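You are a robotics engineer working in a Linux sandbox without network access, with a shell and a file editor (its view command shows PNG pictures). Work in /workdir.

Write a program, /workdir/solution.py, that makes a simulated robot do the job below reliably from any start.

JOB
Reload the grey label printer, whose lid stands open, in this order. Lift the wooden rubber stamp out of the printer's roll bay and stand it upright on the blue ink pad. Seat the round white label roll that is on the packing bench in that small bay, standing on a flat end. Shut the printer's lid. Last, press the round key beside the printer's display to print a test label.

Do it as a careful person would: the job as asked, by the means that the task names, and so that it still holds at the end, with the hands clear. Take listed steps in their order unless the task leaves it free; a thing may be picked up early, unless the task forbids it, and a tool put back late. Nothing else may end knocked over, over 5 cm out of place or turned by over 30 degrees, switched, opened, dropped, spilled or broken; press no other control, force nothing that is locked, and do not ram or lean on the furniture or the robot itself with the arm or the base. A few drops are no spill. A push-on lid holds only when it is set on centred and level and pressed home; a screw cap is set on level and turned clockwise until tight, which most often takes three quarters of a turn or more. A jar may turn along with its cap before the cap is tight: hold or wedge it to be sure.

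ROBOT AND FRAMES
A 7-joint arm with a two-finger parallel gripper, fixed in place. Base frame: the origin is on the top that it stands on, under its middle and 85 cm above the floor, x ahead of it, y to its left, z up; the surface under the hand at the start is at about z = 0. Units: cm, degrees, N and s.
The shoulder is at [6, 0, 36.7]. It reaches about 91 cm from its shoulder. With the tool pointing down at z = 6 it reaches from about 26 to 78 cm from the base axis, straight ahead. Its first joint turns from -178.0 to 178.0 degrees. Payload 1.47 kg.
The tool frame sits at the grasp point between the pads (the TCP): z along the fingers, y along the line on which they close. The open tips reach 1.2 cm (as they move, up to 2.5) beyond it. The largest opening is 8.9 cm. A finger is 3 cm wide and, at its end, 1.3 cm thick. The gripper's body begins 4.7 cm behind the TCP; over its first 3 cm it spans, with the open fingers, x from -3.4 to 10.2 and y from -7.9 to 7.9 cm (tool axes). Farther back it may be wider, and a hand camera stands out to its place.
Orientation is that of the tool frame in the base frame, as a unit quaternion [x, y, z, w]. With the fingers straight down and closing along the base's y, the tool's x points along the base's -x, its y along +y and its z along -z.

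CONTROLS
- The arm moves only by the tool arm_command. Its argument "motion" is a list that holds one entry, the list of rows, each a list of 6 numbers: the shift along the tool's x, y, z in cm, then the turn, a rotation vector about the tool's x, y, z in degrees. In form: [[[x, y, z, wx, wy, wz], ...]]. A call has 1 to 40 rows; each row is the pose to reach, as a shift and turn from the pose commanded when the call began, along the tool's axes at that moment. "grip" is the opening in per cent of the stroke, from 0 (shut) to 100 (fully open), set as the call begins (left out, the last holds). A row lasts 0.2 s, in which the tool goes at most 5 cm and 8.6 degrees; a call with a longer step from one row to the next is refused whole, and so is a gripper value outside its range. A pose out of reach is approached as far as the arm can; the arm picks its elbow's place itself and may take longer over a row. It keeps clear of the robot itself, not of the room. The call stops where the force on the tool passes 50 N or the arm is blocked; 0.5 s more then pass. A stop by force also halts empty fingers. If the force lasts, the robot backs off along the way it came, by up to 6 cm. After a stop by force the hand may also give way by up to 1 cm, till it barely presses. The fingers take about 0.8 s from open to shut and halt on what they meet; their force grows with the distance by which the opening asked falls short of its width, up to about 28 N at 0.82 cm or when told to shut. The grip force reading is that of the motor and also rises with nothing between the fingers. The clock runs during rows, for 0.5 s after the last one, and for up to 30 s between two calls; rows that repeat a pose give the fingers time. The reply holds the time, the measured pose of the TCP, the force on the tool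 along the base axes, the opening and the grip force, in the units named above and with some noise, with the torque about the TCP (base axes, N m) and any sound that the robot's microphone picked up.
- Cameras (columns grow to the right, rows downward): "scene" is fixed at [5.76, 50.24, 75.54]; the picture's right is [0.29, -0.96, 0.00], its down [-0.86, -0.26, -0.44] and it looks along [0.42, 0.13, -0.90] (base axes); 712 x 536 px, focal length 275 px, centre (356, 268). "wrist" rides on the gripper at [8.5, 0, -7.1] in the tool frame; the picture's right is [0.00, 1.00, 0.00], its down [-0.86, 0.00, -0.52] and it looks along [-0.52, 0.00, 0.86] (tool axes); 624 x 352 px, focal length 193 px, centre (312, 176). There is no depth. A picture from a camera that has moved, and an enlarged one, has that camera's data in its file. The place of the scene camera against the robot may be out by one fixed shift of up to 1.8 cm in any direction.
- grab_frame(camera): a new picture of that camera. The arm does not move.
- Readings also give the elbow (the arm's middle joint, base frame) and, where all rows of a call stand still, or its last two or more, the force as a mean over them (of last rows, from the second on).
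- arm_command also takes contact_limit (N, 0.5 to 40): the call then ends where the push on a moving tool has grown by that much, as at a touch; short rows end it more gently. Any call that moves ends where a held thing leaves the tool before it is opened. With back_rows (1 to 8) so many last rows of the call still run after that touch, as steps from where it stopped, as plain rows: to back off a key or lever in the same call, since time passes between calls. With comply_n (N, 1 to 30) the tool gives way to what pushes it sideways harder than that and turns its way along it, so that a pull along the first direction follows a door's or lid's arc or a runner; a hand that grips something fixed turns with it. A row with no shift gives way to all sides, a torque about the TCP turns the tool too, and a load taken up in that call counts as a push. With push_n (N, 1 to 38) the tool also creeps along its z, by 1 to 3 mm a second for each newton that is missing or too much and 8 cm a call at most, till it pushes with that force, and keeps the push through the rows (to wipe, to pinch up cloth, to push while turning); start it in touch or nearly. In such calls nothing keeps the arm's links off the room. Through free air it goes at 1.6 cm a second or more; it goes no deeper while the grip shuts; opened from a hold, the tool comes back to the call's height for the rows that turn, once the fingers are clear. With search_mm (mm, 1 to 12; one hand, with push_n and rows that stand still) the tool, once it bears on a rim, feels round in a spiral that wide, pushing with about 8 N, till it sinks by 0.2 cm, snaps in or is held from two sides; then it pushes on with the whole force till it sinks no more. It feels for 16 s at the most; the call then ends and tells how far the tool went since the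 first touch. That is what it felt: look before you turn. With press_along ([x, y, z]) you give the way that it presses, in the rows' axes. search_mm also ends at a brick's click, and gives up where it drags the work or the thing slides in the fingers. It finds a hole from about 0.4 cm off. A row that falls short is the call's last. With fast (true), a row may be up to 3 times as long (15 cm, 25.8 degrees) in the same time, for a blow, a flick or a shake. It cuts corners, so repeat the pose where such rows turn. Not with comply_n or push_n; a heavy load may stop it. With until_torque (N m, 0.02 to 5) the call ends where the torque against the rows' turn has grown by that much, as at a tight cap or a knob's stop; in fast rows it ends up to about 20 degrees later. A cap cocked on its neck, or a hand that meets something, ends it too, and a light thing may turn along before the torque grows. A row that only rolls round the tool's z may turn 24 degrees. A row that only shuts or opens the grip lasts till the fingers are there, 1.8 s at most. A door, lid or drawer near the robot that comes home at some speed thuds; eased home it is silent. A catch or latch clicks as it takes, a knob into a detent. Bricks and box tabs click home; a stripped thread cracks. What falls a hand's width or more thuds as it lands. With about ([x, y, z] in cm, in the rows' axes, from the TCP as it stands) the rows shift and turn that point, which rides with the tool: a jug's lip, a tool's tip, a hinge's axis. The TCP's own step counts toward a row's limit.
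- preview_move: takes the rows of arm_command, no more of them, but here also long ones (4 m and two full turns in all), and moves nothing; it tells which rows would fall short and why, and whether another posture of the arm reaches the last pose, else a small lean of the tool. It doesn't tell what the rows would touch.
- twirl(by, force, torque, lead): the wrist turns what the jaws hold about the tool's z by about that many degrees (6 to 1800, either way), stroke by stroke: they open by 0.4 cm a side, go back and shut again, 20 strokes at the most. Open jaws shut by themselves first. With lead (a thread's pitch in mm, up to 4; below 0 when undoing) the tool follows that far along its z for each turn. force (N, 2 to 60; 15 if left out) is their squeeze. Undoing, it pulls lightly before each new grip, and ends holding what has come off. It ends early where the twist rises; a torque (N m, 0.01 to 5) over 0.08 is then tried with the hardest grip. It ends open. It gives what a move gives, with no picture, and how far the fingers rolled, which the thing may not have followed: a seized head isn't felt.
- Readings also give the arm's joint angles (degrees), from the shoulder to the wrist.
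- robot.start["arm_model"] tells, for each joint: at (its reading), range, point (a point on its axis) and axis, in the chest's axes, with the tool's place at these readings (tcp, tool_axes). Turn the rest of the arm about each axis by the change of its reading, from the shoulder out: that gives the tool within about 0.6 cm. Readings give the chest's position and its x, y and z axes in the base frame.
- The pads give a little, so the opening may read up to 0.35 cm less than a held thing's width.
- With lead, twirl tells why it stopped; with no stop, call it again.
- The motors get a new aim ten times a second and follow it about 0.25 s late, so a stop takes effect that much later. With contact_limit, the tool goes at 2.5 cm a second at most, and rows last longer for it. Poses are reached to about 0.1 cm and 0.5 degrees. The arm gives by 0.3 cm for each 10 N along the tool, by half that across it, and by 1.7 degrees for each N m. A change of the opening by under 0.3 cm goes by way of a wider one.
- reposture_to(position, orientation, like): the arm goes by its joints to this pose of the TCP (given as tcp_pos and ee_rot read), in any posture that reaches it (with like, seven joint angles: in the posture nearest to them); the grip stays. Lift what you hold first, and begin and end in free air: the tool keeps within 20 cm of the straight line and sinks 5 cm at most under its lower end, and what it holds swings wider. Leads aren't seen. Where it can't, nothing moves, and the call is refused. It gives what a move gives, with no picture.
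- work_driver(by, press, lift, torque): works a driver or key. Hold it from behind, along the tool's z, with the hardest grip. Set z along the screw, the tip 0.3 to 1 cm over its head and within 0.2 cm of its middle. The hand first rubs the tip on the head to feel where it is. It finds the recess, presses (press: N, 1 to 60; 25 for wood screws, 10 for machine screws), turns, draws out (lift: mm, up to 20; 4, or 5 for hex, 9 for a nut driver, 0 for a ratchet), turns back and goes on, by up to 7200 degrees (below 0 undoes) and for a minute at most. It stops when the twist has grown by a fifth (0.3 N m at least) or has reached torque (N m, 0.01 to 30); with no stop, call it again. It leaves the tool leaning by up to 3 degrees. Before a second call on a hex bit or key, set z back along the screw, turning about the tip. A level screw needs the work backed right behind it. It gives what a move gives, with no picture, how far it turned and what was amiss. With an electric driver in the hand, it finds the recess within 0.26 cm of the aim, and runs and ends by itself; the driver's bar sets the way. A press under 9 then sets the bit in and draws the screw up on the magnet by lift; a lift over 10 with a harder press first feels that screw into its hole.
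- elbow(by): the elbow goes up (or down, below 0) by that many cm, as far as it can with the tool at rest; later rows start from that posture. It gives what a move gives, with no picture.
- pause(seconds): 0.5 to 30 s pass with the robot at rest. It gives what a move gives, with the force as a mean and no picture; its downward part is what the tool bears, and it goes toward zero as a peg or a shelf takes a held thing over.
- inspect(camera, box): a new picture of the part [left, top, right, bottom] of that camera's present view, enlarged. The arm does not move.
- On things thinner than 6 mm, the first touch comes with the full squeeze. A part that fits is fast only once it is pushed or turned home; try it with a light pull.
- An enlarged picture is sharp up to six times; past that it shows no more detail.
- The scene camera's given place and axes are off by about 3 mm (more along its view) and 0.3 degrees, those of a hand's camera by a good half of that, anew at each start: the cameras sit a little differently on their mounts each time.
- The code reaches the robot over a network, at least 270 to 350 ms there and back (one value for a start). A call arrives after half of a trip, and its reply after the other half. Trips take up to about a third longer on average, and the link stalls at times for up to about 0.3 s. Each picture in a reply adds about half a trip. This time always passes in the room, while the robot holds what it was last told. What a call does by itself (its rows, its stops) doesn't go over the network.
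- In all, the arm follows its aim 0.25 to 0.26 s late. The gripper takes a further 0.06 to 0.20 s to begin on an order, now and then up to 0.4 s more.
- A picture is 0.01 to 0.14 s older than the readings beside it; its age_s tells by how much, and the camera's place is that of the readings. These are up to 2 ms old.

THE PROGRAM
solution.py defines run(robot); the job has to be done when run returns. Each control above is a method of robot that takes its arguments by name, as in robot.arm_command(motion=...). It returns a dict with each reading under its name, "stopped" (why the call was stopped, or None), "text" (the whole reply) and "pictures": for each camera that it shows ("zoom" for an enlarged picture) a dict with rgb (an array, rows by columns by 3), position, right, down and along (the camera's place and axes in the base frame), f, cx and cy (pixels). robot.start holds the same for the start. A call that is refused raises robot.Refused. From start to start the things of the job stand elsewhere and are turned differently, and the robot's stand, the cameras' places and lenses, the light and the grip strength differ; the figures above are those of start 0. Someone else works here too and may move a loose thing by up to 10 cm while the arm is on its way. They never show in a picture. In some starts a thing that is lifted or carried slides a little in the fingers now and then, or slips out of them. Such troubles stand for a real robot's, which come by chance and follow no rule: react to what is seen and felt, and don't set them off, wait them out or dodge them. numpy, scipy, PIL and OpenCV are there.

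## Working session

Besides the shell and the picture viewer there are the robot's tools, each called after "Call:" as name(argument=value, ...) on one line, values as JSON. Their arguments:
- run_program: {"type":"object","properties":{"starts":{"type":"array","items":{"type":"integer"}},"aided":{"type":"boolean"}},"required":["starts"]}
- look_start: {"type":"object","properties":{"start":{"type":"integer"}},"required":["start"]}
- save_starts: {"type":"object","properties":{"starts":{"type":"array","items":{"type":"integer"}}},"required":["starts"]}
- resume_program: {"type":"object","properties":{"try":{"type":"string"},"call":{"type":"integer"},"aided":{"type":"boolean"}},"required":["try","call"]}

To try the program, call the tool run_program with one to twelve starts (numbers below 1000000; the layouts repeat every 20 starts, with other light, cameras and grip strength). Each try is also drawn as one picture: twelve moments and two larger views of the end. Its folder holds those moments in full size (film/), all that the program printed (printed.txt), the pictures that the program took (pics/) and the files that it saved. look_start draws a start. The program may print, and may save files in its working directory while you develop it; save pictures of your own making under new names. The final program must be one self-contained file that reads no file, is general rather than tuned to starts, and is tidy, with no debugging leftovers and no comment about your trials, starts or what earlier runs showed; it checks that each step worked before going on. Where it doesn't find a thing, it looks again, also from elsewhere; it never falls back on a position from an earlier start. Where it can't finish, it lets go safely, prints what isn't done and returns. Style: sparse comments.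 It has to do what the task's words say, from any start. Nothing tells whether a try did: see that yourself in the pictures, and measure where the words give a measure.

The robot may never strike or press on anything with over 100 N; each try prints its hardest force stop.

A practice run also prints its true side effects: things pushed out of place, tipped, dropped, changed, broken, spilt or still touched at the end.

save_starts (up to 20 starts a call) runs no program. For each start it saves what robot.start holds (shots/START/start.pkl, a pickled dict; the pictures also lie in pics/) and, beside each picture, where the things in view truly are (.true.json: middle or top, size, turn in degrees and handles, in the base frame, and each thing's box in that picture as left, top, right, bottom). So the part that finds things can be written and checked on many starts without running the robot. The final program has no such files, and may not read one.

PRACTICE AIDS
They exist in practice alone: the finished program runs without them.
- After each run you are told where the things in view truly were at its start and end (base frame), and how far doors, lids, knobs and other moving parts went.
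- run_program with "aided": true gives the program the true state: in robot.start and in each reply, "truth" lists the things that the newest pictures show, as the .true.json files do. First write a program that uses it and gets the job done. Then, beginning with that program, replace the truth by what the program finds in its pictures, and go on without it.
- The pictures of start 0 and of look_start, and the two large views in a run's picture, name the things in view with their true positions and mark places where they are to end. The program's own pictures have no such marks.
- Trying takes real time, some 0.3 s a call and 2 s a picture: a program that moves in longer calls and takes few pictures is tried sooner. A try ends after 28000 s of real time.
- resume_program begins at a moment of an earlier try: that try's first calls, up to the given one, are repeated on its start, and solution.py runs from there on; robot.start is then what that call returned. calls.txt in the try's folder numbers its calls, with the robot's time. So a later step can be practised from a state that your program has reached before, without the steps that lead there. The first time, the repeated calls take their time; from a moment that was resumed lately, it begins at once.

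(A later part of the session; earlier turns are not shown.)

Call:
run_program(starts=[100,101,102,103,104,105,106,107,108,109,110,111], aided=true)

```text
start 100: the program ran to its end; ended at 211 s after 122 calls; force stops 0; side effects: none; picture: runs/014_start100/film.png
truly, at the start (base frame, cm): rubber stamp middle [10.0, 60.7, 5.1], turned 45.0 degrees; ink pad top [51.9, 57.8, 1.4], turned 156.0 degrees; label roll middle [44.1, 32.1, 3.2], turned 49.0 degrees; printer roll bay top [10.0, 60.7, 1.2], turned 45.0 degrees; printer lid middle [3.6, 67.1, 16.1], turned to 110.0 degrees (shut 0.0, open 110.0); print key middle [21.2, 55.9, 10.0], slid to -0.0 (shut 0.0, open 0.2); sponge middle [17.7, 30.4, 1.6]; roller outfeed button middle [-4.9, 40.3, 10.8], slid to -0.0 (shut 0.0, open 0.4); label printer middle [14.5, 56.2, 5.0], turned 45.0 degrees; roller return button middle [-9.2, 36.1, 10.8], slid to -0.0 (shut 0.0, open 0.4); speed dial middle [-11.5, 44.0, 11.4], turned to 60.0 degrees (shut 0.0, open 120.0); marker pen middle [-0.7, 29.0, 0.9], turned 51.0 degrees; batch card middle [6.0, 19.4, 0.0], turned 42.0 degrees; reset button middle [-14.5, 30.8, 10.8], slid to -0.0 (shut 0.0, open 0.4)
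truly, at the end (base frame, cm): rubber stamp middle [51.8, 57.8, 5.3], turned -26.0 degrees; ink pad top [51.9, 57.8, 1.4], turned 156.0 degrees; printer lid middle [9.8, 60.9, 10.8], turned to -0.0 degrees (shut 0.0, open 110.0); print key middle [21.2, 55.9, 10.0], slid to -0.0 (shut 0.0, open 0.2); label printer middle [14.5, 56.2, 5.0], turned 45.0 degrees; sponge middle [17.7, 30.4, 1.6]; roller outfeed button middle [-4.9, 40.3, 10.8], slid to -0.0 (shut 0.0, open 0.4); label printer cord middle [-2.8, 56.2, 0.9]; roller return button middle [-9.2, 36.1, 10.8], slid to -0.0 (shut 0.0, open 0.4); scale power key middle [37.8, 73.2, 5.2], slid to -0.0 (shut 0.0, open 0.2); speed dial middle [-11.5, 44.0, 11.4], turned to 60.0 degrees (shut 0.0, open 120.0); marker pen middle [-0.7, 29.0, 0.9], turned 51.0 degrees; label printer plug middle [-10.3, 53.3, 5.0], turned 135.0 degrees; check scale middle [27.4, 78.7, 3.5], turned 45.0 degrees; ink pad middle [50.4, 54.5, 0.8], turned 156.0 degrees; tare key middle [40.7, 76.0, 5.2], slid to -0.0 (shut 0.0, open 0.2)
truly, parts that move: printer lid turns from 0 (shut) to 110 (open) degrees: 110 at the start, -0 to 110 on the way, -0 at the end; print key slides from 0 (shut) to 2 (open) mm: -0 at the start, -0 to 1.2 on the way, -0 at the end; roller outfeed button slides from 0 (shut) to 4 (open) mm: -0 at the start, -0 to -0 on the way, -0 at the end; roller return button slides from 0 (shut) to 4 (open) mm: -0 at the start, -0 to -0 on the way, -0 at the end; speed dial turns from 0 (shut) to 120 (open) degrees: 60 at the start, 60 to 60 on the way, 60 at the end; reset button slides from 0 (shut) to 4 (open) mm: -0 at the start, -0 to -0 on the way, -0 at the end; scale power key slides from 0 (shut) to 2 (open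) mm: -0 at the start, -0 to -0 on the way, -0 at the end; tare key slides from 0 (shut) to 2 (open) mm: -0 at the start, -0 to -0 on the way, -0 at the end
Done.

start 101: the program ran to its end; ended at 231 s after 126 calls; force stops 0; side effects: none; picture: runs/014_start101/film.png
truly, at the start (base frame, cm): rubber stamp middle [6.5, 64.2, 5.1], turned 45.0 degrees; ink pad top [42.0, 56.2, 1.4], turned 59.0 degrees; label roll middle [52.3, 49.1, 3.2], turned 3.0 degrees; printer roll bay top [6.5, 64.2, 1.2], turned 45.0 degrees; printer lid middle [0.1, 70.6, 16.1], turned to 110.0 degrees (shut 0.0, open 110.0); print key middle [17.7, 59.4, 10.0], slid to -0.0 (shut 0.0, open 0.2)
truly, at the end (base frame, cm): rubber stamp middle [42.3, 56.1, 5.3], turned 61.0 degrees; ink pad top [42.0, 56.2, 1.4], turned 59.0 degrees; label roll middle [6.6, 64.2, 4.4], turned -51.0 degrees; printer lid middle [6.2, 64.5, 10.8], turned to -0.0 degrees (shut 0.0, open 110.0); print key middle [17.7, 59.4, 10.0], slid to -0.0 (shut 0.0, open 0.2); label printer middle [11.0, 59.7, 5.0], turned 45.0 degrees; sponge middle [14.1, 33.9, 1.6]; roller outfeed button middle [-8.5, 43.8, 10.8], slid to -0.0 (shut 0.0, open 0.4); ink pad middle [38.9, 58.1, 0.8], turned 59.0 degrees; roller return button middle [-12.7, 39.6, 10.8], slid to -0.0 (shut 0.0, open 0.4); label printer cord middle [-6.3, 59.8, 0.9]; scale power key middle [34.3, 76.7, 5.2], slid to -0.0 (shut 0.0, open 0.2); speed dial middle [-15.0, 47.5, 11.4], turned to 60.0 degrees (shut 0.0, open 120.0); marker pen middle [-4.2, 32.5, 0.9], turned 51.0 degrees; label printer plug middle [-13.9, 56.8, 5.0], turned 135.0 degrees; check scale middle [23.9, 82.2, 3.5], turned 45.0 degrees
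truly, parts that move: printer lid turns from 0 (shut) to 110 (open) degrees: 110 at the start, -0 to 110 on the way, -0 at the end; print key slides from 0 (shut) to 2 (open) mm: -0 at the start, -0 to 1.1 on the way, -0 at the end; roller outfeed button slides from 0 (shut) to 4 (open) mm: -0 at the start, -0 to -0 on the way, -0 at the end; speed dial turns from 0 (shut) to 120 (open) degrees: 60 at the start, 60 to 60 on the way, 60 at the end; roller return button slides from 0 (shut) to 4 (open) mm: -0 at the start, -0 to -0 on the way, -0 at the end; scale power key slides from 0 (shut) to 2 (open) mm: -0 at the start, -0 to -0 on the way, -0 at the end; tare key slides from 0 (shut) to 2 (open) mm: -0 at the start, -0 to -0 on the way, -0 at the end; end barrier switch turns from 0 (shut) to 70 (open) degrees: 0 at the start, 0 to 0 on the way, 0 at the end
Done.

start 102: the program ran to its end; ended at 224 s after 123 calls; force stops 0; side effects: none; picture: runs/014_start102/film.png
truly, at the start (base frame, cm): rubber stamp middle [10.1, 60.7, 5.1], turned 45.0 degrees; ink pad top [56.4, 50.9, 1.4], turned 138.0 degrees; label roll middle [37.3, 41.0, 3.2], turned -137.0 degrees; printer lid middle [3.6, 67.1, 16.1], turned to 110.0 degrees (shut 0.0, open 110.0); print key middle [21.2, 55.9, 10.0], slid to -0.0 (shut 0.0, open 0.2)
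truly, at the end (base frame, cm): rubber stamp middle [56.7, 50.9, 5.3], turned -40.0 degrees; ink pad top [56.4, 50.9, 1.4], turned 138.0 degrees; printer lid middle [9.8, 60.9, 10.8], turned to -0.0 degrees (shut 0.0, open 110.0); print key middle [21.2, 55.9, 10.0], slid to -0.0 (shut 0.0, open 0.2); label printer middle [14.5, 56.2, 5.0], turned 45.0 degrees; sponge middle [17.7, 30.4, 1.6]; roller outfeed button middle [-4.9, 40.3, 10.8], slid to -0.0 (shut 0.0, open 0.4); scale power key middle [37.8, 73.2, 5.2], slid to -0.0 (shut 0.0, open 0.2); label printer cord middle [-2.8, 56.2, 0.9]; roller return button middle [-9.2, 36.1, 10.8], slid to -0.0 (shut 0.0, open 0.4); speed dial middle [-11.4, 44.0, 11.4], turned to 60.0 degrees (shut 0.0, open 120.0); marker pen middle [-0.7, 29.0, 0.9], turned 51.0 degrees; label printer plug middle [-10.3, 53.3, 5.0], turned 135.0 degrees; check scale middle [27.4, 78.7, 3.5], turned 45.0 degrees; tare key middle [40.7, 76.0, 5.2], slid to -0.0 (shut 0.0, open 0.2); ink pad middle [54.0, 48.2, 0.8], turned 138.0 degrees
truly, parts that move: printer lid turns from 0 (shut) to 110 (open) degrees: 110 at the start, -0 to 110 on the way, -0 at the end; print key slides from 0 (shut) to 2 (open) mm: -0 at the start, -0 to 1.1 on the way, -0 at the end; roller outfeed button slides from 0 (shut) to 4 (open) mm: -0 at the start, -0 to -0 on the way, -0 at the end; speed dial turns from 0 (shut) to 120 (open) degrees: 60 at the start, 60 to 60 on the way, 60 at the end; roller return button slides from 0 (shut) to 4 (open) mm: -0 at the start, -0 to -0 on the way, -0 at the end; scale power key slides from 0 (shut) to 2 (open) mm: -0 at the start, -0 to -0 on the way, -0 at the end; tare key slides from 0 (shut) to 2 (open) mm: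 -0 at the start, -0 to -0 on the way, -0 at the end; reset button slides from 0 (shut) to 4 (open) mm: -0 at the start, -0 to -0 on the way, -0 at the end
Done.

start 103: the program ran to its end; ended at 222 s after 122 calls; force stops 0; side effects: none; picture: runs/014_start103/film.png
truly, at the start (base frame, cm): rubber stamp middle [50.0, 45.8, 5.1], turned 0.0 degrees; ink pad top [72.8, 10.6, 1.4], turned -140.0 degrees; label roll middle [45.6, 3.7, 3.2], turned 149.0 degrees; printer roll bay top [50.0, 45.8, 1.2], turned 0.0 degrees; printer lid middle [50.0, 54.9, 16.1], turned to 110.0 degrees (shut 0.0, open 110.0); print key middle [54.5, 34.5, 10.0], slid to -0.0 (shut 0.0, open 0.2); label printer middle [50.0, 39.5, 5.0], turned 0.0 degrees; roller outfeed button middle [25.0, 42.0, 10.8], slid to -0.0 (shut 0.0, open 0.4); sponge middle [34.0, 19.0, 1.6]
truly, at the end (base frame, cm): rubber stamp middle [72.9, 10.3, 5.3], turned 39.0 degrees; ink pad top [72.8, 10.6, 1.4], turned -140.0 degrees; printer lid middle [50.0, 46.2, 10.8], turned to -0.0 degrees (shut 0.0, open 110.0); print key middle [54.5, 34.5, 10.0], slid to -0.0 (shut 0.0, open 0.2); label printer middle [50.0, 39.5, 5.0], turned 0.0 degrees; sponge middle [34.0, 19.0, 1.6]; roller outfeed button middle [25.0, 42.0, 10.8], slid to -0.0 (shut 0.0, open 0.4); label printer cord middle [37.8, 51.7, 0.9]; roller return button middle [19.0, 42.0, 10.8], slid to -0.0 (shut 0.0, open 0.4); speed dial middle [23.0, 49.2, 11.4], turned to 60.0 degrees (shut 0.0, open 120.0); marker pen middle [20.0, 31.0, 0.9], turned 6.0 degrees; check scale middle [75.0, 46.3, 3.5], turned 0.0 degrees; ink pad middle [75.1, 7.8, 0.8], turned -140.0 degrees; label printer plug middle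 [30.4, 55.0, 5.0], turned 90.0 degrees; batch card middle [18.0, 19.5, 0.0], turned -3.0 degrees; reset button middle [11.5, 42.0, 10.8], slid to -0.0 (shut 0.0, open 0.4)
truly, parts that move: printer lid turns from 0 (shut) to 110 (open) degrees: 110 at the start, -0 to 110 on the way, -0 at the end; print key slides from 0 (shut) to 2 (open) mm: -0 at the start, -0 to 1.1 on the way, -0 at the end; roller outfeed button slides from 0 (shut) to 4 (open) mm: -0 at the start, -0 to -0 on the way, -0 at the end; speed dial turns from 0 (shut) to 120 (open) degrees: 60 at the start, 60 to 60 on the way, 60 at the end; roller return button slides from 0 (shut) to 4 (open) mm: -0 at the start, -0 to -0 on the way, -0 at the end; scale power key slides from 0 (shut) to 2 (open) mm: -0 at the start, -0 to -0 on the way, -0 at the end; tare key slides from 0 (shut) to 2 (open) mm: -0 at the start, -0 to -0 on the way, -0 at the end; spray bottle trigger turns from 0 (shut) to 20 (open) degrees: -0 at the start, -0 to -0 on the way, -0 at the end
Done.

start 104: the program ran to its end; ended at 223 s after 127 calls; force stops 0; side effects: none; picture: runs/014_start104/film.png
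truly, at the start (base frame, cm): rubber stamp middle [6.5, 64.2, 5.1], turned 45.0 degrees; ink pad top [51.6, 58.2, 1.4], turned -108.0 degrees; label roll middle [43.2, 47.6, 3.2], turned 49.0 degrees; printer roll bay top [6.5, 64.2, 1.2], turned 45.0 degrees; printer lid middle [0.1, 70.6, 16.1], turned to 110.0 degrees (shut 0.0, open 110.0); print key middle [17.7, 59.4, 10.0], slid to -0.0 (shut 0.0, open 0.2); label printer middle [11.0, 59.7, 5.0], turned 45.0 degrees; sponge middle [14.1, 33.9, 1.6]; roller outfeed button middle [-8.5, 43.8, 10.8], slid to -0.0 (shut 0.0, open 0.4)
truly, at the end (base frame, cm): rubber stamp middle [51.7, 58.2, 5.3], turned -107.0 degrees; ink pad top [51.6, 58.2, 1.4], turned -108.0 degrees; printer lid middle [6.2, 64.5, 10.8], turned to -0.0 degrees (shut 0.0, open 110.0); print key middle [17.7, 59.4, 10.0], slid to -0.0 (shut 0.0, open 0.2); label printer middle [11.0, 59.7, 5.0], turned 45.0 degrees; sponge middle [14.1, 33.9, 1.6]; roller outfeed button middle [-8.5, 43.8, 10.8], slid to -0.0 (shut 0.0, open 0.4); scale power key middle [34.3, 76.7, 5.2], slid to -0.0 (shut 0.0, open 0.2); label printer cord middle [-6.3, 59.8, 0.9]; roller return button middle [-12.7, 39.6, 10.8], slid to -0.0 (shut 0.0, open 0.4); speed dial middle [-15.0, 47.5, 11.4], turned to 60.0 degrees (shut 0.0, open 120.0); marker pen middle [-4.2, 32.5, 0.9], turned 51.0 degrees; check scale middle [23.9, 82.2, 3.5], turned 45.0 degrees; label printer plug middle [-13.9, 56.8, 5.0], turned 135.0 degrees; tare key middle [37.1, 79.5, 5.2], slid to -0.0 (shut 0.0, open 0.2); batch card middle [2.5, 23.0, 0.0], turned 42.0 degrees
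truly, parts that move: printer lid turns from 0 (shut) to 110 (open) degrees: 110 at the start, -0 to 110 on the way, -0 at the end; print key slides from 0 (shut) to 2 (open) mm: -0 at the start, -0 to 1.1 on the way, -0 at the end; roller outfeed button slides from 0 (shut) to 4 (open) mm: -0 at the start, -0 to -0 on the way, -0 at the end; speed dial turns from 0 (shut) to 120 (open) degrees: 60 at the start, 60 to 60 on the way, 60 at the end; roller return button slides from 0 (shut) to 4 (open) mm: -0 at the start, -0 to -0 on the way, -0 at the end; scale power key slides from 0 (shut) to 2 (open) mm: -0 at the start, -0 to -0 on the way, -0 at the end; tare key slides from 0 (shut) to 2 (open) mm: -0 at the start, -0 to -0 on the way, -0 at the end; end barrier switch turns from 0 (shut) to 70 (open) degrees: 0 at the start, 0 to 0 on the way, 0 at the end
Done.

start 105: the program ran to its end; ended at 225 s after 125 calls; force stops 0; side effects: none; picture: runs/014_start105/film.png
truly, at the start (base frame, cm): rubber stamp middle [10.0, 60.7, 5.1], turned 45.0 degrees; ink pad top [51.3, 37.0, 1.4], turned -1.0 degrees; label roll middle [42.3, 23.2, 3.2], turned -86.0 degrees; printer roll bay top [10.0, 60.7, 1.2], turned 45.0 degrees; printer lid middle [3.6, 67.1, 16.1], turned to 110.0 degrees (shut 0.0, open 110.0); print key middle [21.2, 55.9, 10.0], slid to -0.0 (shut 0.0, open 0.2); roller outfeed button middle [-4.9, 40.3, 10.8], slid to -0.0 (shut 0.0, open 0.4); speed dial middle [-11.5, 44.0, 11.4], turned to 60.0 degrees (shut 0.0, open 120.0); roller return button middle [-9.2, 36.1, 10.8], slid to -0.0 (shut 0.0, open 0.4); end barrier switch middle [-19.2, 36.2, 11.4], turned to 0.0 degrees (shut 0.0, open 70.0);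 reset button middle [-14.5, 30.8, 10.8], slid to -0.0 (shut 0.0, open 0.4); stop button middle [-18.4, 26.9, 10.8], slid to -0.0 (shut 0.0, open 0.4); label printer plug middle [-10.3, 53.3, 5.0], turned 135.0 degrees; direction switch middle [-26.3, 29.1, 11.4], turned to 0.0 degrees (shut 0.0, open 70.0); start button middle [-22.3, 23.0, 10.8], slid to -0.0 (shut 0.0, open 0.4); marker pen middle [-0.7, 29.0, 0.9], turned 51.0 degrees
truly, at the end (base frame, cm): rubber stamp middle [51.3, 36.7, 5.3], turned 0.0 degrees; ink pad top [51.3, 37.0, 1.4], turned -1.0 degrees; printer lid middle [9.8, 60.9, 10.8], turned to -0.0 degrees (shut 0.0, open 110.0); print key middle [21.2, 55.9, 10.0], slid to -0.0 (shut 0.0, open 0.2); label printer middle [14.5, 56.2, 5.0], turned 45.0 degrees; sponge middle [17.7, 30.4, 1.6]; roller outfeed button middle [-4.9, 40.3, 10.8], slid to -0.0 (shut 0.0, open 0.4); scale power key middle [37.8, 73.2, 5.2], slid to -0.0 (shut 0.0, open 0.2); label printer cord middle [-2.8, 56.2, 0.9]; roller return button middle [-9.2, 36.1, 10.8], slid to -0.0 (shut 0.0, open 0.4); speed dial middle [-11.5, 44.0, 11.4], turned to 60.0 degrees (shut 0.0, open 120.0); marker pen middle [-0.7, 29.0, 0.9], turned 51.0 degrees; ink pad middle [51.4, 40.6, 0.8], turned -1.0 degrees; check scale middle [27.4, 78.7, 3.5], turned 45.0 degrees; label printer plug middle [-10.3, 53.3, 5.0], turned 135.0 degrees; tare key middle [40.7, 76.0, 5.2], slid to -0.0 (shut 0.0, open 0.2)
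truly, parts that move: printer lid turns from 0 (shut) to 110 (open) degrees: 110 at the start, -0 to 110 on the way, -0 at the end; print key slides from 0 (shut) to 2 (open) mm: -0 at the start, -0 to 1.1 on the way, -0 at the end; roller outfeed button slides from 0 (shut) to 4 (open) mm: -0 at the start, -0 to -0 on the way, -0 at the end; speed dial turns from 0 (shut) to 120 (open) degrees: 60 at the start, 60 to 60 on the way, 60 at the end; roller return button slides from 0 (shut) to 4 (open) mm: -0 at the start, -0 to -0 on the way, -0 at the end; end barrier switch turns from 0 (shut) to 70 (open) degrees: 0 at the start, 0 to 0 on the way, 0 at the end; reset button slides from 0 (shut) to 4 (open) mm: -0 at the start, -0 to -0 on the way, -0 at the end; stop button slides from 0 (shut) to 4 (open) mm: -0 at the start, -0 to -0 on the way, -0 at the end
Done.

start 106: the program ran to its end; ended at 263 s after 143 calls; force stops 0; side effects: none; picture: runs/014_start106/film.png
truly, at the start (base frame, cm): rubber stamp middle [10.1, 60.7, 5.1], turned 45.0 degrees; ink pad top [59.8, 51.5, 1.4], turned 96.0 degrees; label roll middle [37.1, 55.9, 3.2], turned -96.0 degrees; printer roll bay top [10.1, 60.7, 1.2], turned 45.0 degrees; printer lid middle [3.6, 67.1, 16.1], turned to 110.0 degrees (shut 0.0, open 110.0); print key middle [21.2, 55.9, 10.0], slid to -0.0 (shut 0.0, open 0.2); label printer middle [14.5, 56.2, 5.0], turned 45.0 degrees
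truly, at the end (base frame, cm): rubber stamp middle [59.8, 51.3, 5.3], turned -84.0 degrees; ink pad top [59.8, 51.5, 1.4], turned 96.0 degrees; printer lid middle [9.8, 60.9, 10.8], turned to -0.0 degrees (shut 0.0, open 110.0); print key middle [21.2, 55.9, 10.0], slid to -0.0 (shut 0.0, open 0.2); label printer middle [14.5, 56.2, 5.0], turned 45.0 degrees; sponge middle [17.7, 30.4, 1.6]; roller outfeed button middle [-4.9, 40.3, 10.8], slid to -0.0 (shut 0.0, open 0.4); scale power key middle [37.8, 73.2, 5.2], slid to -0.0 (shut 0.0, open 0.2); label printer cord middle [-2.8, 56.2, 0.9]; roller return button middle [-9.2, 36.1, 10.8], slid to -0.0 (shut 0.0, open 0.4); speed dial middle [-11.4, 44.0, 11.4], turned to 60.0 degrees (shut 0.0, open 120.0); marker pen middle [-0.7, 29.0, 0.9], turned 51.0 degrees; label printer plug middle [-10.3, 53.3, 5.0], turned 135.0 degrees; check scale middle [27.4, 78.7, 3.5], turned 45.0 degrees; tare key middle [40.7, 76.0, 5.2], slid to -0.0 (shut 0.0, open 0.2); batch card middle [6.0, 19.4, 0.0], turned 42.0 degrees
truly, parts that move: printer lid turns from 0 (shut) to 110 (open) degrees: 110 at the start, -0 to 110 on the way, -0 at the end; print key slides from 0 (shut) to 2 (open) mm: -0 at the start, -0 to 1.2 on the way, -0 at the end; roller outfeed button slides from 0 (shut) to 4 (open) mm: -0 at the start, -0 to -0 on the way, -0 at the end; speed dial turns from 0 (shut) to 120 (open) degrees: 60 at the start, 60 to 60 on the way, 60 at the end; roller return button slides from 0 (shut) to 4 (open) mm: -0 at the start, -0 to -0 on the way, -0 at the end; scale power key slides from 0 (shut) to 2 (open) mm: -0 at the start, -0 to -0 on the way, -0 at the end; tare key slides from 0 (shut) to 2 (open) mm: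 -0 at the start, -0 to -0 on the way, -0 at the end; spray bottle trigger turns from 0 (shut) to 20 (open) degrees: -0 at the start, -0 to -0 on the way, -0 at the end
Trying again: the lid is still open
Done.

start 107: the program ran to its end; ended at 338 s after 177 calls; force stops 0; side effects: none; picture: runs/014_start107/film.png
truly, at the start (base frame, cm): rubber stamp middle [39.2, 30.0, 0.1], turned 90.0 degrees; ink pad top [69.9, 50.9, -3.6], turned -116.0 degrees; label roll middle [77.4, 13.9, -1.8], turned -4.0 degrees; printer roll bay top [39.2, 30.0, -3.8], turned 90.0 degrees; printer lid middle [30.1, 30.0, 11.1], turned to 110.0 degrees (shut 0.0, open 110.0); print key middle [50.5, 34.5, 5.0], slid to -0.0 (shut 0.0, open 0.2); spray bottle trigger middle [28.0, 71.3, 17.5], turned to -0.0 degrees (shut 0.0, open 20.0); nut pouch middle [3.4, 57.0, 3.1], turned 88.0 degrees; check scale middle [38.7, 55.0, -1.5], turned 90.0 degrees; spray bottle middle [28.0, 75.0, 8.5], turned 90.0 degrees; label printer middle [45.5, 30.0, 0.0], turned 90.0 degrees
truly, at the end (base frame, cm): rubber stamp middle [70.4, 50.9, 0.3], turned -116.0 degrees; ink pad top [69.9, 50.9, -3.6], turned -116.0 degrees; label roll middle [39.1, 30.2, -0.6], turned 116.0 degrees; printer lid middle [38.8, 30.0, 5.8], turned to -0.0 degrees (shut 0.0, open 110.0); print key middle [50.5, 34.5, 5.0], slid to -0.0 (shut 0.0, open 0.2); label printer middle [45.5, 30.0, 0.0], turned 90.0 degrees; sponge middle [66.0, 14.0, -3.4]; roller outfeed button middle [43.0, 5.0, 5.8], slid to -0.0 (shut 0.0, open 0.4); roller return button middle [43.0, -1.0, 5.8], slid to -0.0 (shut 0.0, open 0.4); label printer cord middle [33.3, 17.8, -4.1]; speed dial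 middle [35.8, 3.0, 6.4], turned to 60.0 degrees (shut 0.0, open 120.0); ink pad middle [73.2, 49.3, -4.2], turned -116.0 degrees; scale power key middle [50.0, 58.5, 0.2], slid to -0.0 (shut 0.0, open 0.2); marker pen middle [54.0, 0.0, -4.1], turned 96.0 degrees; label printer plug middle [30.0, 10.4, 0.0], turned -180.0 degrees; check scale middle [38.7, 55.0, -1.5], turned 90.0 degrees
truly, parts that move: printer lid turns from 0 (shut) to 110 (open) degrees: 110 at the start, -0 to 110 on the way, -0 at the end; print key slides from 0 (shut) to 2 (open) mm: -0 at the start, -0 to 1.2 on the way, -0 at the end; spray bottle trigger turns from 0 (shut) to 20 (open) degrees: -0 at the start, -0 to -0 on the way, -0 at the end; roller outfeed button slides from 0 (shut) to 4 (open) mm: -0 at the start, -0 to -0 on the way, -0 at the end; speed dial turns from 0 (shut) to 120 (open) degrees: 60 at the start, 60 to 60 on the way, 60 at the end; roller return button slides from 0 (shut) to 4 (open) mm: -0 at the start, -0 to -0 on the way, -0 at the end; scale power key slides from 0 (shut) to 2 (open) mm: -0 at the start, -0 to -0 on the way, -0 at the end; tare key slides from 0 (shut) to 2 (open) mm: -0 at the start, -0 to -0 on the way, -0 at the end
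Trying again: the arm cannot take that hold on the stamp
Done.

start 108: the program ran to its end; ended at 224 s after 125 calls; force stops 0; side effects: none; picture: runs/014_start108/film.png
truly, at the start (base frame, cm): rubber stamp middle [10.0, 60.7, 5.1], turned 45.0 degrees; ink pad top [42.9, 54.6, 1.4], turned -96.0 degrees; label roll middle [32.4, 25.3, 3.2], turned 1.0 degrees; printer roll bay top [10.0, 60.7, 1.2], turned 45.0 degrees; printer lid middle [3.6, 67.1, 16.1], turned to 110.0 degrees (shut 0.0, open 110.0); print key middle [21.2, 55.9, 10.0], slid to -0.0 (shut 0.0, open 0.2); roller outfeed button middle [-4.9, 40.3, 10.8], slid to -0.0 (shut 0.0, open 0.4); label printer middle [14.5, 56.2, 5.0], turned 45.0 degrees; roller return button middle [-9.2, 36.1, 10.8], slid to -0.0 (shut 0.0, open 0.4); speed dial middle [-11.5, 44.0, 11.4], turned to 60.0 degrees (shut 0.0, open 120.0); sponge middle [17.7, 30.4, 1.6]; reset button middle [-14.5, 30.8, 10.8], slid to -0.0 (shut 0.0, open 0.4); marker pen middle [-0.7, 29.0, 0.9], turned 51.0 degrees; label printer plug middle [-10.3, 53.3, 5.0], turned 135.0 degrees; end barrier switch middle [-19.2, 36.2, 11.4], turned to 0.0 degrees (shut 0.0, open 70.0); label printer cord middle [-2.8, 56.2, 0.9]
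truly, at the end (base frame, cm): rubber stamp middle [43.3, 54.7, 5.3], turned 86.0 degrees; ink pad top [42.9, 54.6, 1.4], turned -96.0 degrees; label roll middle [10.2, 60.5, 4.4], turned -47.0 degrees; printer lid middle [9.8, 60.9, 10.8], turned to -0.0 degrees (shut 0.0, open 110.0); print key middle [21.2, 55.9, 10.0], slid to -0.0 (shut 0.0, open 0.2); label printer middle [14.5, 56.2, 5.0], turned 45.0 degrees; sponge middle [17.7, 30.4, 1.6]; roller outfeed button middle [-4.9, 40.3, 10.8], slid to -0.0 (shut 0.0, open 0.4); ink pad middle [46.4, 54.2, 0.8], turned -96.0 degrees; scale power key middle [37.8, 73.2, 5.2], slid to -0.0 (shut 0.0, open 0.2); label printer cord middle [-2.8, 56.2, 0.9]; roller return button middle [-9.2, 36.1, 10.8], slid to -0.0 (shut 0.0, open 0.4); speed dial middle [-11.5, 44.0, 11.4], turned to 60.0 degrees (shut 0.0, open 120.0); marker pen middle [-0.7, 29.0, 0.9], turned 51.0 degrees; check scale middle [27.4, 78.7, 3.5], turned 45.0 degrees; label printer plug middle [-10.3, 53.3, 5.0], turned 135.0 degrees
truly, parts that move: printer lid turns from 0 (shut) to 110 (open) degrees: 110 at the start, -0 to 110 on the way, -0 at the end; print key slides from 0 (shut) to 2 (open) mm: -0 at the start, -0 to 1.2 on the way, -0 at the end; roller outfeed button slides from 0 (shut) to 4 (open) mm: -0 at the start, -0 to -0 on the way, -0 at the end; roller return button slides from 0 (shut) to 4 (open) mm: -0 at the start, -0 to -0 on the way, -0 at the end; speed dial turns from 0 (shut) to 120 (open) degrees: 60 at the start, 60 to 60 on the way, 60 at the end; reset button slides from 0 (shut) to 4 (open) mm: -0 at the start, -0 to -0 on the way, -0 at the end; end barrier switch turns from 0 (shut) to 70 (open) degrees: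 0 at the start, 0 to 0 on the way, 0 at the end; scale power key slides from 0 (shut) to 2 (open) mm: -0 at the start, -0 to -0 on the way, -0 at the end
Done.

start 109: the program ran to its end; ended at 473 s after 244 calls; force stops 0; side effects: none; picture: runs/014_start109/film.png
truly, at the start (base frame, cm): rubber stamp middle [50.0, 45.8, 5.1], turned 0.0 degrees; ink pad top [62.8, 7.1, 1.4], turned 92.0 degrees; label roll middle [38.0, 1.2, 3.2], turned 79.0 degrees; printer roll bay top [50.0, 45.8, 1.2], turned 0.0 degrees; printer lid middle [50.0, 54.9, 16.1], turned to 110.0 degrees (shut 0.0, open 110.0); print key middle [54.5, 34.5, 10.0], slid to -0.0 (shut 0.0, open 0.2); roller outfeed button middle [25.0, 42.0, 10.8], slid to -0.0 (shut 0.0, open 0.4); roller return button middle [19.0, 42.0, 10.8], slid to -0.0 (shut 0.0, open 0.4); speed dial middle [23.0, 49.2, 11.4], turned to 60.0 degrees (shut 0.0, open 120.0); reset button middle [11.5, 42.0, 10.8], slid to -0.0 (shut 0.0, open 0.4); end barrier switch middle [12.0, 49.2, 11.4], turned to 0.0 degrees (shut 0.0, open 70.0); marker pen middle [20.0, 31.0, 0.9], turned 6.0 degrees; label printer plug middle [30.4, 55.0, 5.0], turned 90.0 degrees; sponge middle [34.0, 19.0, 1.6]; label printer middle [50.0, 39.5, 5.0], turned 0.0 degrees; batch card middle [18.0, 19.5, 0.0], turned -3.0 degrees
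truly, at the end (base frame, cm): rubber stamp middle [63.0, 7.3, 5.3], turned 100.0 degrees; ink pad top [62.8, 7.1, 1.4], turned 92.0 degrees; label roll middle [50.2, 45.6, 4.4], turned 25.0 degrees; printer lid middle [50.0, 46.2, 10.8], turned to -0.0 degrees (shut 0.0, open 110.0); print key middle [54.5, 34.5, 10.0], slid to -0.0 (shut 0.0, open 0.2); label printer middle [50.0, 39.5, 5.0], turned 0.0 degrees; sponge middle [32.5, 22.2, 1.6]; roller outfeed button middle [25.0, 42.0, 10.8], slid to -0.0 (shut 0.0, open 0.4); ink pad middle [59.2, 7.0, 0.8], turned 92.0 degrees; roller return button middle [19.0, 42.0, 10.8], slid to -0.0 (shut 0.0, open 0.4); label printer cord middle [37.8, 51.7, 0.9]; speed dial middle [23.0, 49.2, 11.4], turned to 60.0 degrees (shut 0.0, open 120.0); marker pen middle [20.0, 31.0, 0.9], turned 6.0 degrees; label printer plug middle [30.4, 55.0, 5.0], turned 90.0 degrees; check scale middle [75.0, 46.3, 3.5], turned 0.0 degrees; batch card middle [18.0, 19.5, 0.0], turned -3.0 degrees
truly, parts that move: printer lid turns from 0 (shut) to 110 (open) degrees: 110 at the start, -0 to 110 on the way, -0 at the end; print key slides from 0 (shut) to 2 (open) mm: -0 at the start, -0 to 1.2 on the way, -0 at the end; roller outfeed button slides from 0 (shut) to 4 (open) mm: -0 at the start, -0 to -0 on the way, -0 at the end; roller return button slides from 0 (shut) to 4 (open) mm: -0 at the start, -0 to -0 on the way, -0 at the end; speed dial turns from 0 (shut) to 120 (open) degrees: 60 at the start, 60 to 60 on the way, 60 at the end; reset button slides from 0 (shut) to 4 (open) mm: -0 at the start, -0 to -0 on the way, -0 at the end; end barrier switch turns from 0 (shut) to 70 (open) degrees: 0 at the start, 0 to 0 on the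 way, 0 at the end; spray bottle trigger turns from 0 (shut) to 20 (open) degrees: -0 at the start, -0 to -0 on the way, -0 at the end
Trying again: the move was stopped: stopped in row 1: the held thing left the tool; the commanded pose is now the measured one
Trying again: the arm has no way to a pose
Trying again: the arm has no way to a pose
Trying again: the stamp did not come down where it should
Trying again: the stamp did not come down where it should
Done.

start 110: the program ran to its end; ended at 236 s after 126 calls; force stops 0; side effects: none; picture: runs/014_start110/film.png
truly, at the start (base frame, cm): rubber stamp middle [45.0, 45.8, 5.1], turned 0.0 degrees; ink pad top [86.8, 11.1, 1.4], turned 99.0 degrees; label roll middle [54.1, 9.3, 3.2], turned 53.0 degrees; printer roll bay top [45.0, 45.8, 1.2], turned 0.0 degrees; printer lid middle [45.0, 54.9, 16.1], turned to 110.0 degrees (shut 0.0, open 110.0); print key middle [49.5, 34.5, 10.0], slid to -0.0 (shut 0.0, open 0.2); roller outfeed button middle [20.0, 42.0, 10.8], slid to -0.0 (shut 0.0, open 0.4); roller return button middle [14.0, 42.0, 10.8], slid to -0.0 (shut 0.0, open 0.4); speed dial middle [18.0, 49.2, 11.4], turned to 60.0 degrees (shut 0.0, open 120.0); reset button middle [6.5, 42.0, 10.8], slid to -0.0 (shut 0.0, open 0.4); end barrier switch middle [7.0, 49.2, 11.4], turned to 0.0 degrees (shut 0.0, open 70.0); stop button middle [1.0, 42.0, 10.8], slid to -0.0 (shut 0.0, open 0.4); marker pen middle [15.0, 31.0, 0.9], turned 6.0 degrees; label printer plug middle [25.4, 55.0, 5.0], turned 90.0 degrees; start button middle [-4.5, 42.0, 10.8], slid to -0.0 (shut 0.0, open 0.4); direction switch middle [-3.0, 49.2, 11.4], turned to 0.0 degrees (shut 0.0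, open 70.0)
truly, at the end (base frame, cm): rubber stamp middle [87.0, 11.3, 5.3], turned -81.0 degrees; ink pad top [86.8, 11.1, 1.4], turned 99.0 degrees; printer lid middle [45.0, 46.2, 10.8], turned to -0.0 degrees (shut 0.0, open 110.0); print key middle [49.5, 34.5, 10.0], slid to -0.0 (shut 0.0, open 0.2); label printer middle [45.0, 39.5, 5.0], turned 0.0 degrees; sponge middle [29.0, 19.0, 1.6]; roller outfeed button middle [20.0, 42.0, 10.8], slid to -0.0 (shut 0.0, open 0.4); scale power key middle [73.5, 35.0, 5.2], slid to -0.0 (shut 0.0, open 0.2); label printer cord middle [32.8, 51.7, 0.9]; roller return button middle [14.0, 42.0, 10.8], slid to -0.0 (shut 0.0, open 0.4); speed dial middle [18.0, 49.2, 11.4], turned to 60.0 degrees (shut 0.0, open 120.0); marker pen middle [15.0, 31.0, 0.9], turned 6.0 degrees; check scale middle [70.0, 46.3, 3.5], turned 0.0 degrees; label printer plug middle [25.4, 55.0, 5.0], turned 90.0 degrees; tare key middle [77.5, 35.0, 5.2], slid to -0.0 (shut 0.0, open 0.2); batch card middle [13.0, 19.5, 0.0], turned -3.0 degrees
truly, parts that move: printer lid turns from 0 (shut) to 110 (open) degrees: 110 at the start, -0 to 110 on the way, -0 at the end; print key slides from 0 (shut) to 2 (open) mm: -0 at the start, -0 to 1.3 on the way, -0 at the end; roller outfeed button slides from 0 (shut) to 4 (open) mm: -0 at the start, -0 to -0 on the way, -0 at the end; roller return button slides from 0 (shut) to 4 (open) mm: -0 at the start, -0 to -0 on the way, -0 at the end; speed dial turns from 0 (shut) to 120 (open) degrees: 60 at the start, 60 to 60 on the way, 60 at the end; reset button slides from 0 (shut) to 4 (open) mm: -0 at the start, -0 to -0 on the way, -0 at the end; end barrier switch turns from 0 (shut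) to 70 (open) degrees: 0 at the start, 0 to 0 on the way, 0 at the end; stop button slides from 0 (shut) to 4 (open) mm: -0 at the start, -0 to -0 on the way, -0 at the end
Done.

start 111: the program ran to its end; ended at 241 s after 123 calls; force stops 0; side effects: none; picture: runs/014_start111/film.png
truly, at the start (base frame, cm): rubber stamp middle [50.0, 45.8, 5.1], turned 0.0 degrees; ink pad top [63.0, 19.5, 1.4], turned 155.0 degrees; label roll middle [63.0, -4.4, 3.2], turned -85.0 degrees; printer roll bay top [50.0, 45.8, 1.2], turned 0.0 degrees; printer lid middle [50.0, 54.9, 16.1], turned to 110.0 degrees (shut 0.0, open 110.0); print key middle [54.5, 34.5, 10.0], slid to -0.0 (shut 0.0, open 0.2); sponge middle [34.0, 19.0, 1.6]; ink pad middle [61.5, 16.2, 0.8], turned 155.0 degrees
truly, at the end (base frame, cm): rubber stamp middle [63.0, 19.3, 5.3], turned -23.0 degrees; ink pad top [63.0, 19.5, 1.4], turned 155.0 degrees; printer lid middle [50.0, 46.2, 10.8], turned to -0.0 degrees (shut 0.0, open 110.0); print key middle [54.5, 34.5, 10.0], slid to -0.0 (shut 0.0, open 0.2); label printer middle [50.0, 39.5, 5.0], turned 0.0 degrees; ink pad middle [61.5, 16.2, 0.8], turned 155.0 degrees; sponge middle [34.0, 19.0, 1.6]; roller outfeed button middle [25.0, 42.0, 10.8], slid to -0.0 (shut 0.0, open 0.4); scale power key middle [78.5, 35.0, 5.2], slid to -0.0 (shut 0.0, open 0.2); label printer cord middle [37.8, 51.7, 0.9]; roller return button middle [19.0, 42.0, 10.8], slid to -0.0 (shut 0.0, open 0.4); speed dial middle [23.0, 49.2, 11.4], turned to 60.0 degrees (shut 0.0, open 120.0); marker pen middle [20.0, 31.0, 0.9], turned 6.0 degrees; check scale middle [75.0, 46.3, 3.5], turned 0.0 degrees; tare key middle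 [82.5, 35.0, 5.2], slid to -0.0 (shut 0.0, open 0.2); label printer plug middle [30.4, 55.0, 5.0], turned 90.0 degrees
truly, parts that move: printer lid turns from 0 (shut) to 110 (open) degrees: 110 at the start, -0 to 110 on the way, -0 at the end; print key slides from 0 (shut) to 2 (open) mm: -0 at the start, -0 to 1.3 on the way, -0 at the end; roller outfeed button slides from 0 (shut) to 4 (open) mm: -0 at the start, -0 to -0 on the way, -0 at the end; speed dial turns from 0 (shut) to 120 (open) degrees: 60 at the start, 60 to 60 on the way, 60 at the end; roller return button slides from 0 (shut) to 4 (open) mm: -0 at the start, -0 to -0 on the way, -0 at the end; scale power key slides from 0 (shut) to 2 (open) mm: -0 at the start, -0 to -0 on the way, -0 at the end; tare key slides from 0 (shut) to 2 (open) mm: -0 at the start, -0 to -0 on the way, -0 at the end; left box flap turns from 0 (shut) to 90 (open) degrees: 90 at the start, 90 to 90 on the way, 90 at the end
Done.
```

```bash
cd /workdir/runs && echo 109; sed -n '/pick_up/,/locate roll/p' 014_start109/dev.log | cut -c1-165 | grep -v -E 'track (ink|roll)|check_pr|measure ' | head -48; echo 107; grep -E 'choose_gr|PREV|!!' 014_start107/dev.log | cut -c1-170; echo 106; tail -14 014_start106/dev.log | cut -c1-130; grep -c 'measure_hold False' 014_start*/dev.log | tr '\n' ' '
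```

```text
109
  60.5 pick_up w3.08 (2.0s)
  60.5 choose_placement [ 12.7 -38.6   7.8] h28 t-0 l0 j-21 s15.0 rest False (0.0s)
  60.5   EVENT 66.3 thud  [  8.4 -31.1  18.4] w 0.0
  66.3   EVENT 67.4 None stopped in row 1: the held thing left the tool; the commanded pose is now the measured one [  8.5 -31.4  18.4] w 0.0
  67.4 !! put_down Trouble the move was stopped: stopped in row 1: the held thing left the tool; the commanded pose is now the measured one
  86.3 locate stamp at [  1.8 -23.8   2.5] slant 72 err [0.1  0.11 0.06] true tilt 108 dyaw 3 q1.10 (6.6s)
  86.3 choose_grasp [  2.4 -25.4   6.9] h-98 t-21 l19 j119 s15.5 grip 1.9 rest [ -6.  -30.7   1.6] (23.3s)
 126.5 track stamp moved 0.11 at [  1.8 -23.9   2.5] slant 72 err [0.11 0.04 0.06] true tilt 108 dyaw -1 q1.26 (0.3s)
 134.8 track stamp moved 0.34 at [  1.8 -23.6   2.5] slant 72 err [0.09 0.32 0.06] true tilt 108 dyaw 5 q1.18 (0.3s)
 138.8 pick_up w1.71 (2.2s)
 138.8 choose_placement [ -1.8 -33.1   3.3] h-139 t69 l4 j161 s0.6 rest True (0.0s)
 145.6 measure_hold True at [ -6.3 -34.2   9.6] slant 86 err [-0.04 -0.03 -0.5 ] true tilt 91 dyaw -0 w1.71 (0.2s)
 145.6 choose_placement [ -7.5 -29.7   3.5] h-55 t67 l16 j95 s11.4 rest True (0.0s)
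 145.6 choose_placement [ -7.5 -29.7   3.5] h-55 t67 l16 j95 s11.4 rest True (0.0s)
 154.0 measure_hold True at [ -5.9 -33.8   9.7] slant 89 err [ 0.1   0.07 -0.36] true tilt 96 dyaw -1 w1.71 (0.2s)
 154.0 choose_placement [ -2.4 -36.2   4. ] h171 t59 l10 j-160 s3.4 rest True (0.0s)
 154.0 choose_placement [ -2.4 -36.2   4. ] h171 t59 l10 j-160 s3.4 rest True (0.0s)
 154.0   PREVIEW (row 12: joint 2, 6 at its end (1 is at the shoulder); short by 0.4 cm and 8.0 degrees; another posture of the
 154.0   PREVIEW (row 29: joint 5, 6 at its end (1 is at the shoulder); short by 0.2 cm and 3.0 degrees; another posture of the
 154.0 !! put_down Trouble the arm has no way to a pose
 161.2 choose_placement [ -4.7 -38.    4. ] h131 t59 l10 j-130 s11.1 rest True (0.0s)
 161.2   PREVIEW (row 10: joint 5, 7 at its end (1 is at the shoulder); short by 0.4 cm and 5.0 degrees; another posture of the
 161.2   PREVIEW (row 29: joint 5, 6 at its end (1 is at the shoulder); short by 0.5 cm and 8.0 degrees; another posture of the
 161.2 !! put_down Trouble the arm has no way to a pose
 167.1 choose_placement [ -1.7 -33.5   4. ] h-141 t59 l0 j161 s3.4 rest True (0.0s)
 174.8 measure_hold True at [ -6.2 -33.9   9.6] slant 85 err [-0.08 -0.09 -0.53] true tilt 90 dyaw 1 w1.66 (0.3s)
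 174.8 choose_placement [ -1.5 -33.5   4.2] h-140 t61 l-0 j161 s2.4 rest True (0.0s)
 181.9 measure_hold True at [ -6.1 -34.1   1.5] slant 83 err [-0.15 -0.   -0.53] true tilt 90 dyaw -1 w1.66 (0.3s)
 187.7 put_down  (0.8s)
 199.5 locate stamp at [ -5.8 -34.1   1.6] slant 90 err [ 0.06  0.01 -0.07] true tilt 89 dyaw -0 q1.23 (3.3s)
 199.5 choose_grasp [ -7.9 -31.3   3.4] h-52 t45 l0 j87 s13.9 grip 3.1 rest [-12. -28.   0.] (6.3s)
 214.1 track stamp moved 0.1 at [ -5.7 -34.2   1.6] slant 90 err [ 0.13 -0.05 -0.07] true tilt 89 dyaw -0 q1.30 (0.4s)
 219.8 track stamp moved 0.09 at [ -5.6 -34.2   1.6] slant 90 err [ 0.19 -0.12 -0.07] true tilt 89 dyaw -0 q1.21 (0.3s)
 223.6 pick_up w3.05 (1.0s)
 223.6 choose_placement [-10.4 -28.9   7. ] h-30 t-45 l0 j46 s20.9 rest True (0.0s)
 230.4 measure_hold True at [-12.1 -28.   11.4] slant 5 err [ 0.04 -0.03 -0.16] true tilt 5 dyaw -1 w3.05 (0.2s)
 230.4 choose_placement [-10.7 -28.8   7. ] h-26 t-41 l3 j44 s22.8 rest True (0.0s)
 237.4 !! put_down Trouble the stamp did not come down where it should
 242.4 choose_placement [-10.5 -28.    7. ] h4 t-41 l3 j19 s17.7 rest True (0.0s)
 245.0 measure_hold True at [-11.9 -28.3  11.3] slant 3 err [ 0.17 -0.04 -0.12] true tilt 3 dyaw -3 w3.08 (0.3s)
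 245.0 choose_placement [-10.6 -28.    7. ] h8 t-40 l7 j15 s18.3 rest True (0.0s)
 249.9 !! put_down Trouble the stamp did not come down where it should
 254.6 choose_placement [-10.8 -27.3   7. ] h38 t-40 l7 j-9 s16.4 rest True (0.0s)
 257.3 measure_hold True at [-12.2 -28.2  11.4] slant 1 err [-0.11  0.03 -0.16] true tilt 0 dyaw -1 w3.08 (0.2s)
 257.3 choose_placement [-10.5 -27.2   7. ] h36 t-41 l7 j-8 s15.5 rest True (0.0s)
 266.9 measure_hold True at [-11.7 -27.9   3.6] slant 4 err [ 0.17  0.1  -0.09] true tilt 5 dyaw -2 w3.08 (0.2s)
 272.4 put_down  (1.1s)
 283.9 locate stamp at [-11.7 -28.1   3.3] slant 0 err [ 0.02  0.06 -0.07] true tilt 0 dyaw -0 q1.35 (5.7s)
107
  30.0 choose_grasp [ 0.4 -0.2  8.3] h152 t30 l-0 j163 s13.8 grip 3.1 rest None (3.2s)
  48.4   PREVIEW (row 2: joint 6 at its end (1 is at the shoulder); short by 3.0 cm and 0.0 degrees; another posture of the arm
  48.4 !! pick_up Trouble the arm cannot take that hold on the stamp
  63.7   PREVIEW (row 7: joint 6, 7 at its end (1 is at the shoulder); short by 0.3 cm and 6.0 degrees; another posture of the 
  81.6 choose_grasp [0.  0.1 7.6] h-52 t-8 l0 j3 s23.3 grip 3.1 rest [ -3. -31.   0.] (3.6s)
 140.7 choose_grasp [ -2.  -29.9   6.7] h-121 t30 l0 j59 s7.4 grip 3.1 rest None (0.8s)
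 200.4 choose_grasp [-16.1 -38.1   5.5] h-75 t15 l0 j-4 s4.1 grip 8.25 rest None (0.5s)
106
 166.0 locate stamp at [ 28.3 -42.    4.7] slant 0 err [ 0.05 -0.06 -0.08] true tilt 0 dyaw -1 q1.25 (5.0s)
 166.0 track ink pad moved 0.09 at [ 28.6 -41.8   1.4] slant 0 err [ 0.13 -0.01 -0.08] true tilt None dyaw -0 q0.97 (0.1s)
 177.2 check_printer [10.08 60.58 -0.08] yaw 45.3 key err [ 0.01 -0.1  -0.08] (0.1s)
 191.6   EVENT 194.3 click  [-0.1 -1.6 20.4] w 0.01
 199.5 !! shut_lid Trouble the lid is still open
 208.2 check_printer [10.08 60.58 -0.08] yaw 45.3 key err [ 0.01 -0.1  -0.08] (1.3s)
 231.7 check_printer [10.08 60.58 -0.08] yaw 45.3 key err [ 0.01 -0.1  -0.08] (0.0s)
 244.1 press 0.3290864977823631 (0.1s)
 244.1 shut_lid True (2.7s)
 247.2 check_printer [10.08 60.58 -0.08] yaw 45.3 key err [ 0.01 -0.1  -0.08] (0.6s)
 253.4   EVENT 257.2 click stopped in row 14: the force on the tool changed by as much as was asked; the commanded pose now lies o
 260.1 press -0.0709135022176337 (0.1s)
 262.8 press_key True (0.9s)
 262.8 END
014_start100/dev.log:2 014_start101/dev.log:2 014_start102/dev.log:2 014_start103/dev.log:2 014_start104/dev.log:2 014_start105/dev.log:1 014_start106/dev.log:1 014_start107/dev.log:0 014_start108/dev.log:2 014_start109/dev.log:2 014_start110/dev.log:2 014_start111/dev.log:2 
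```

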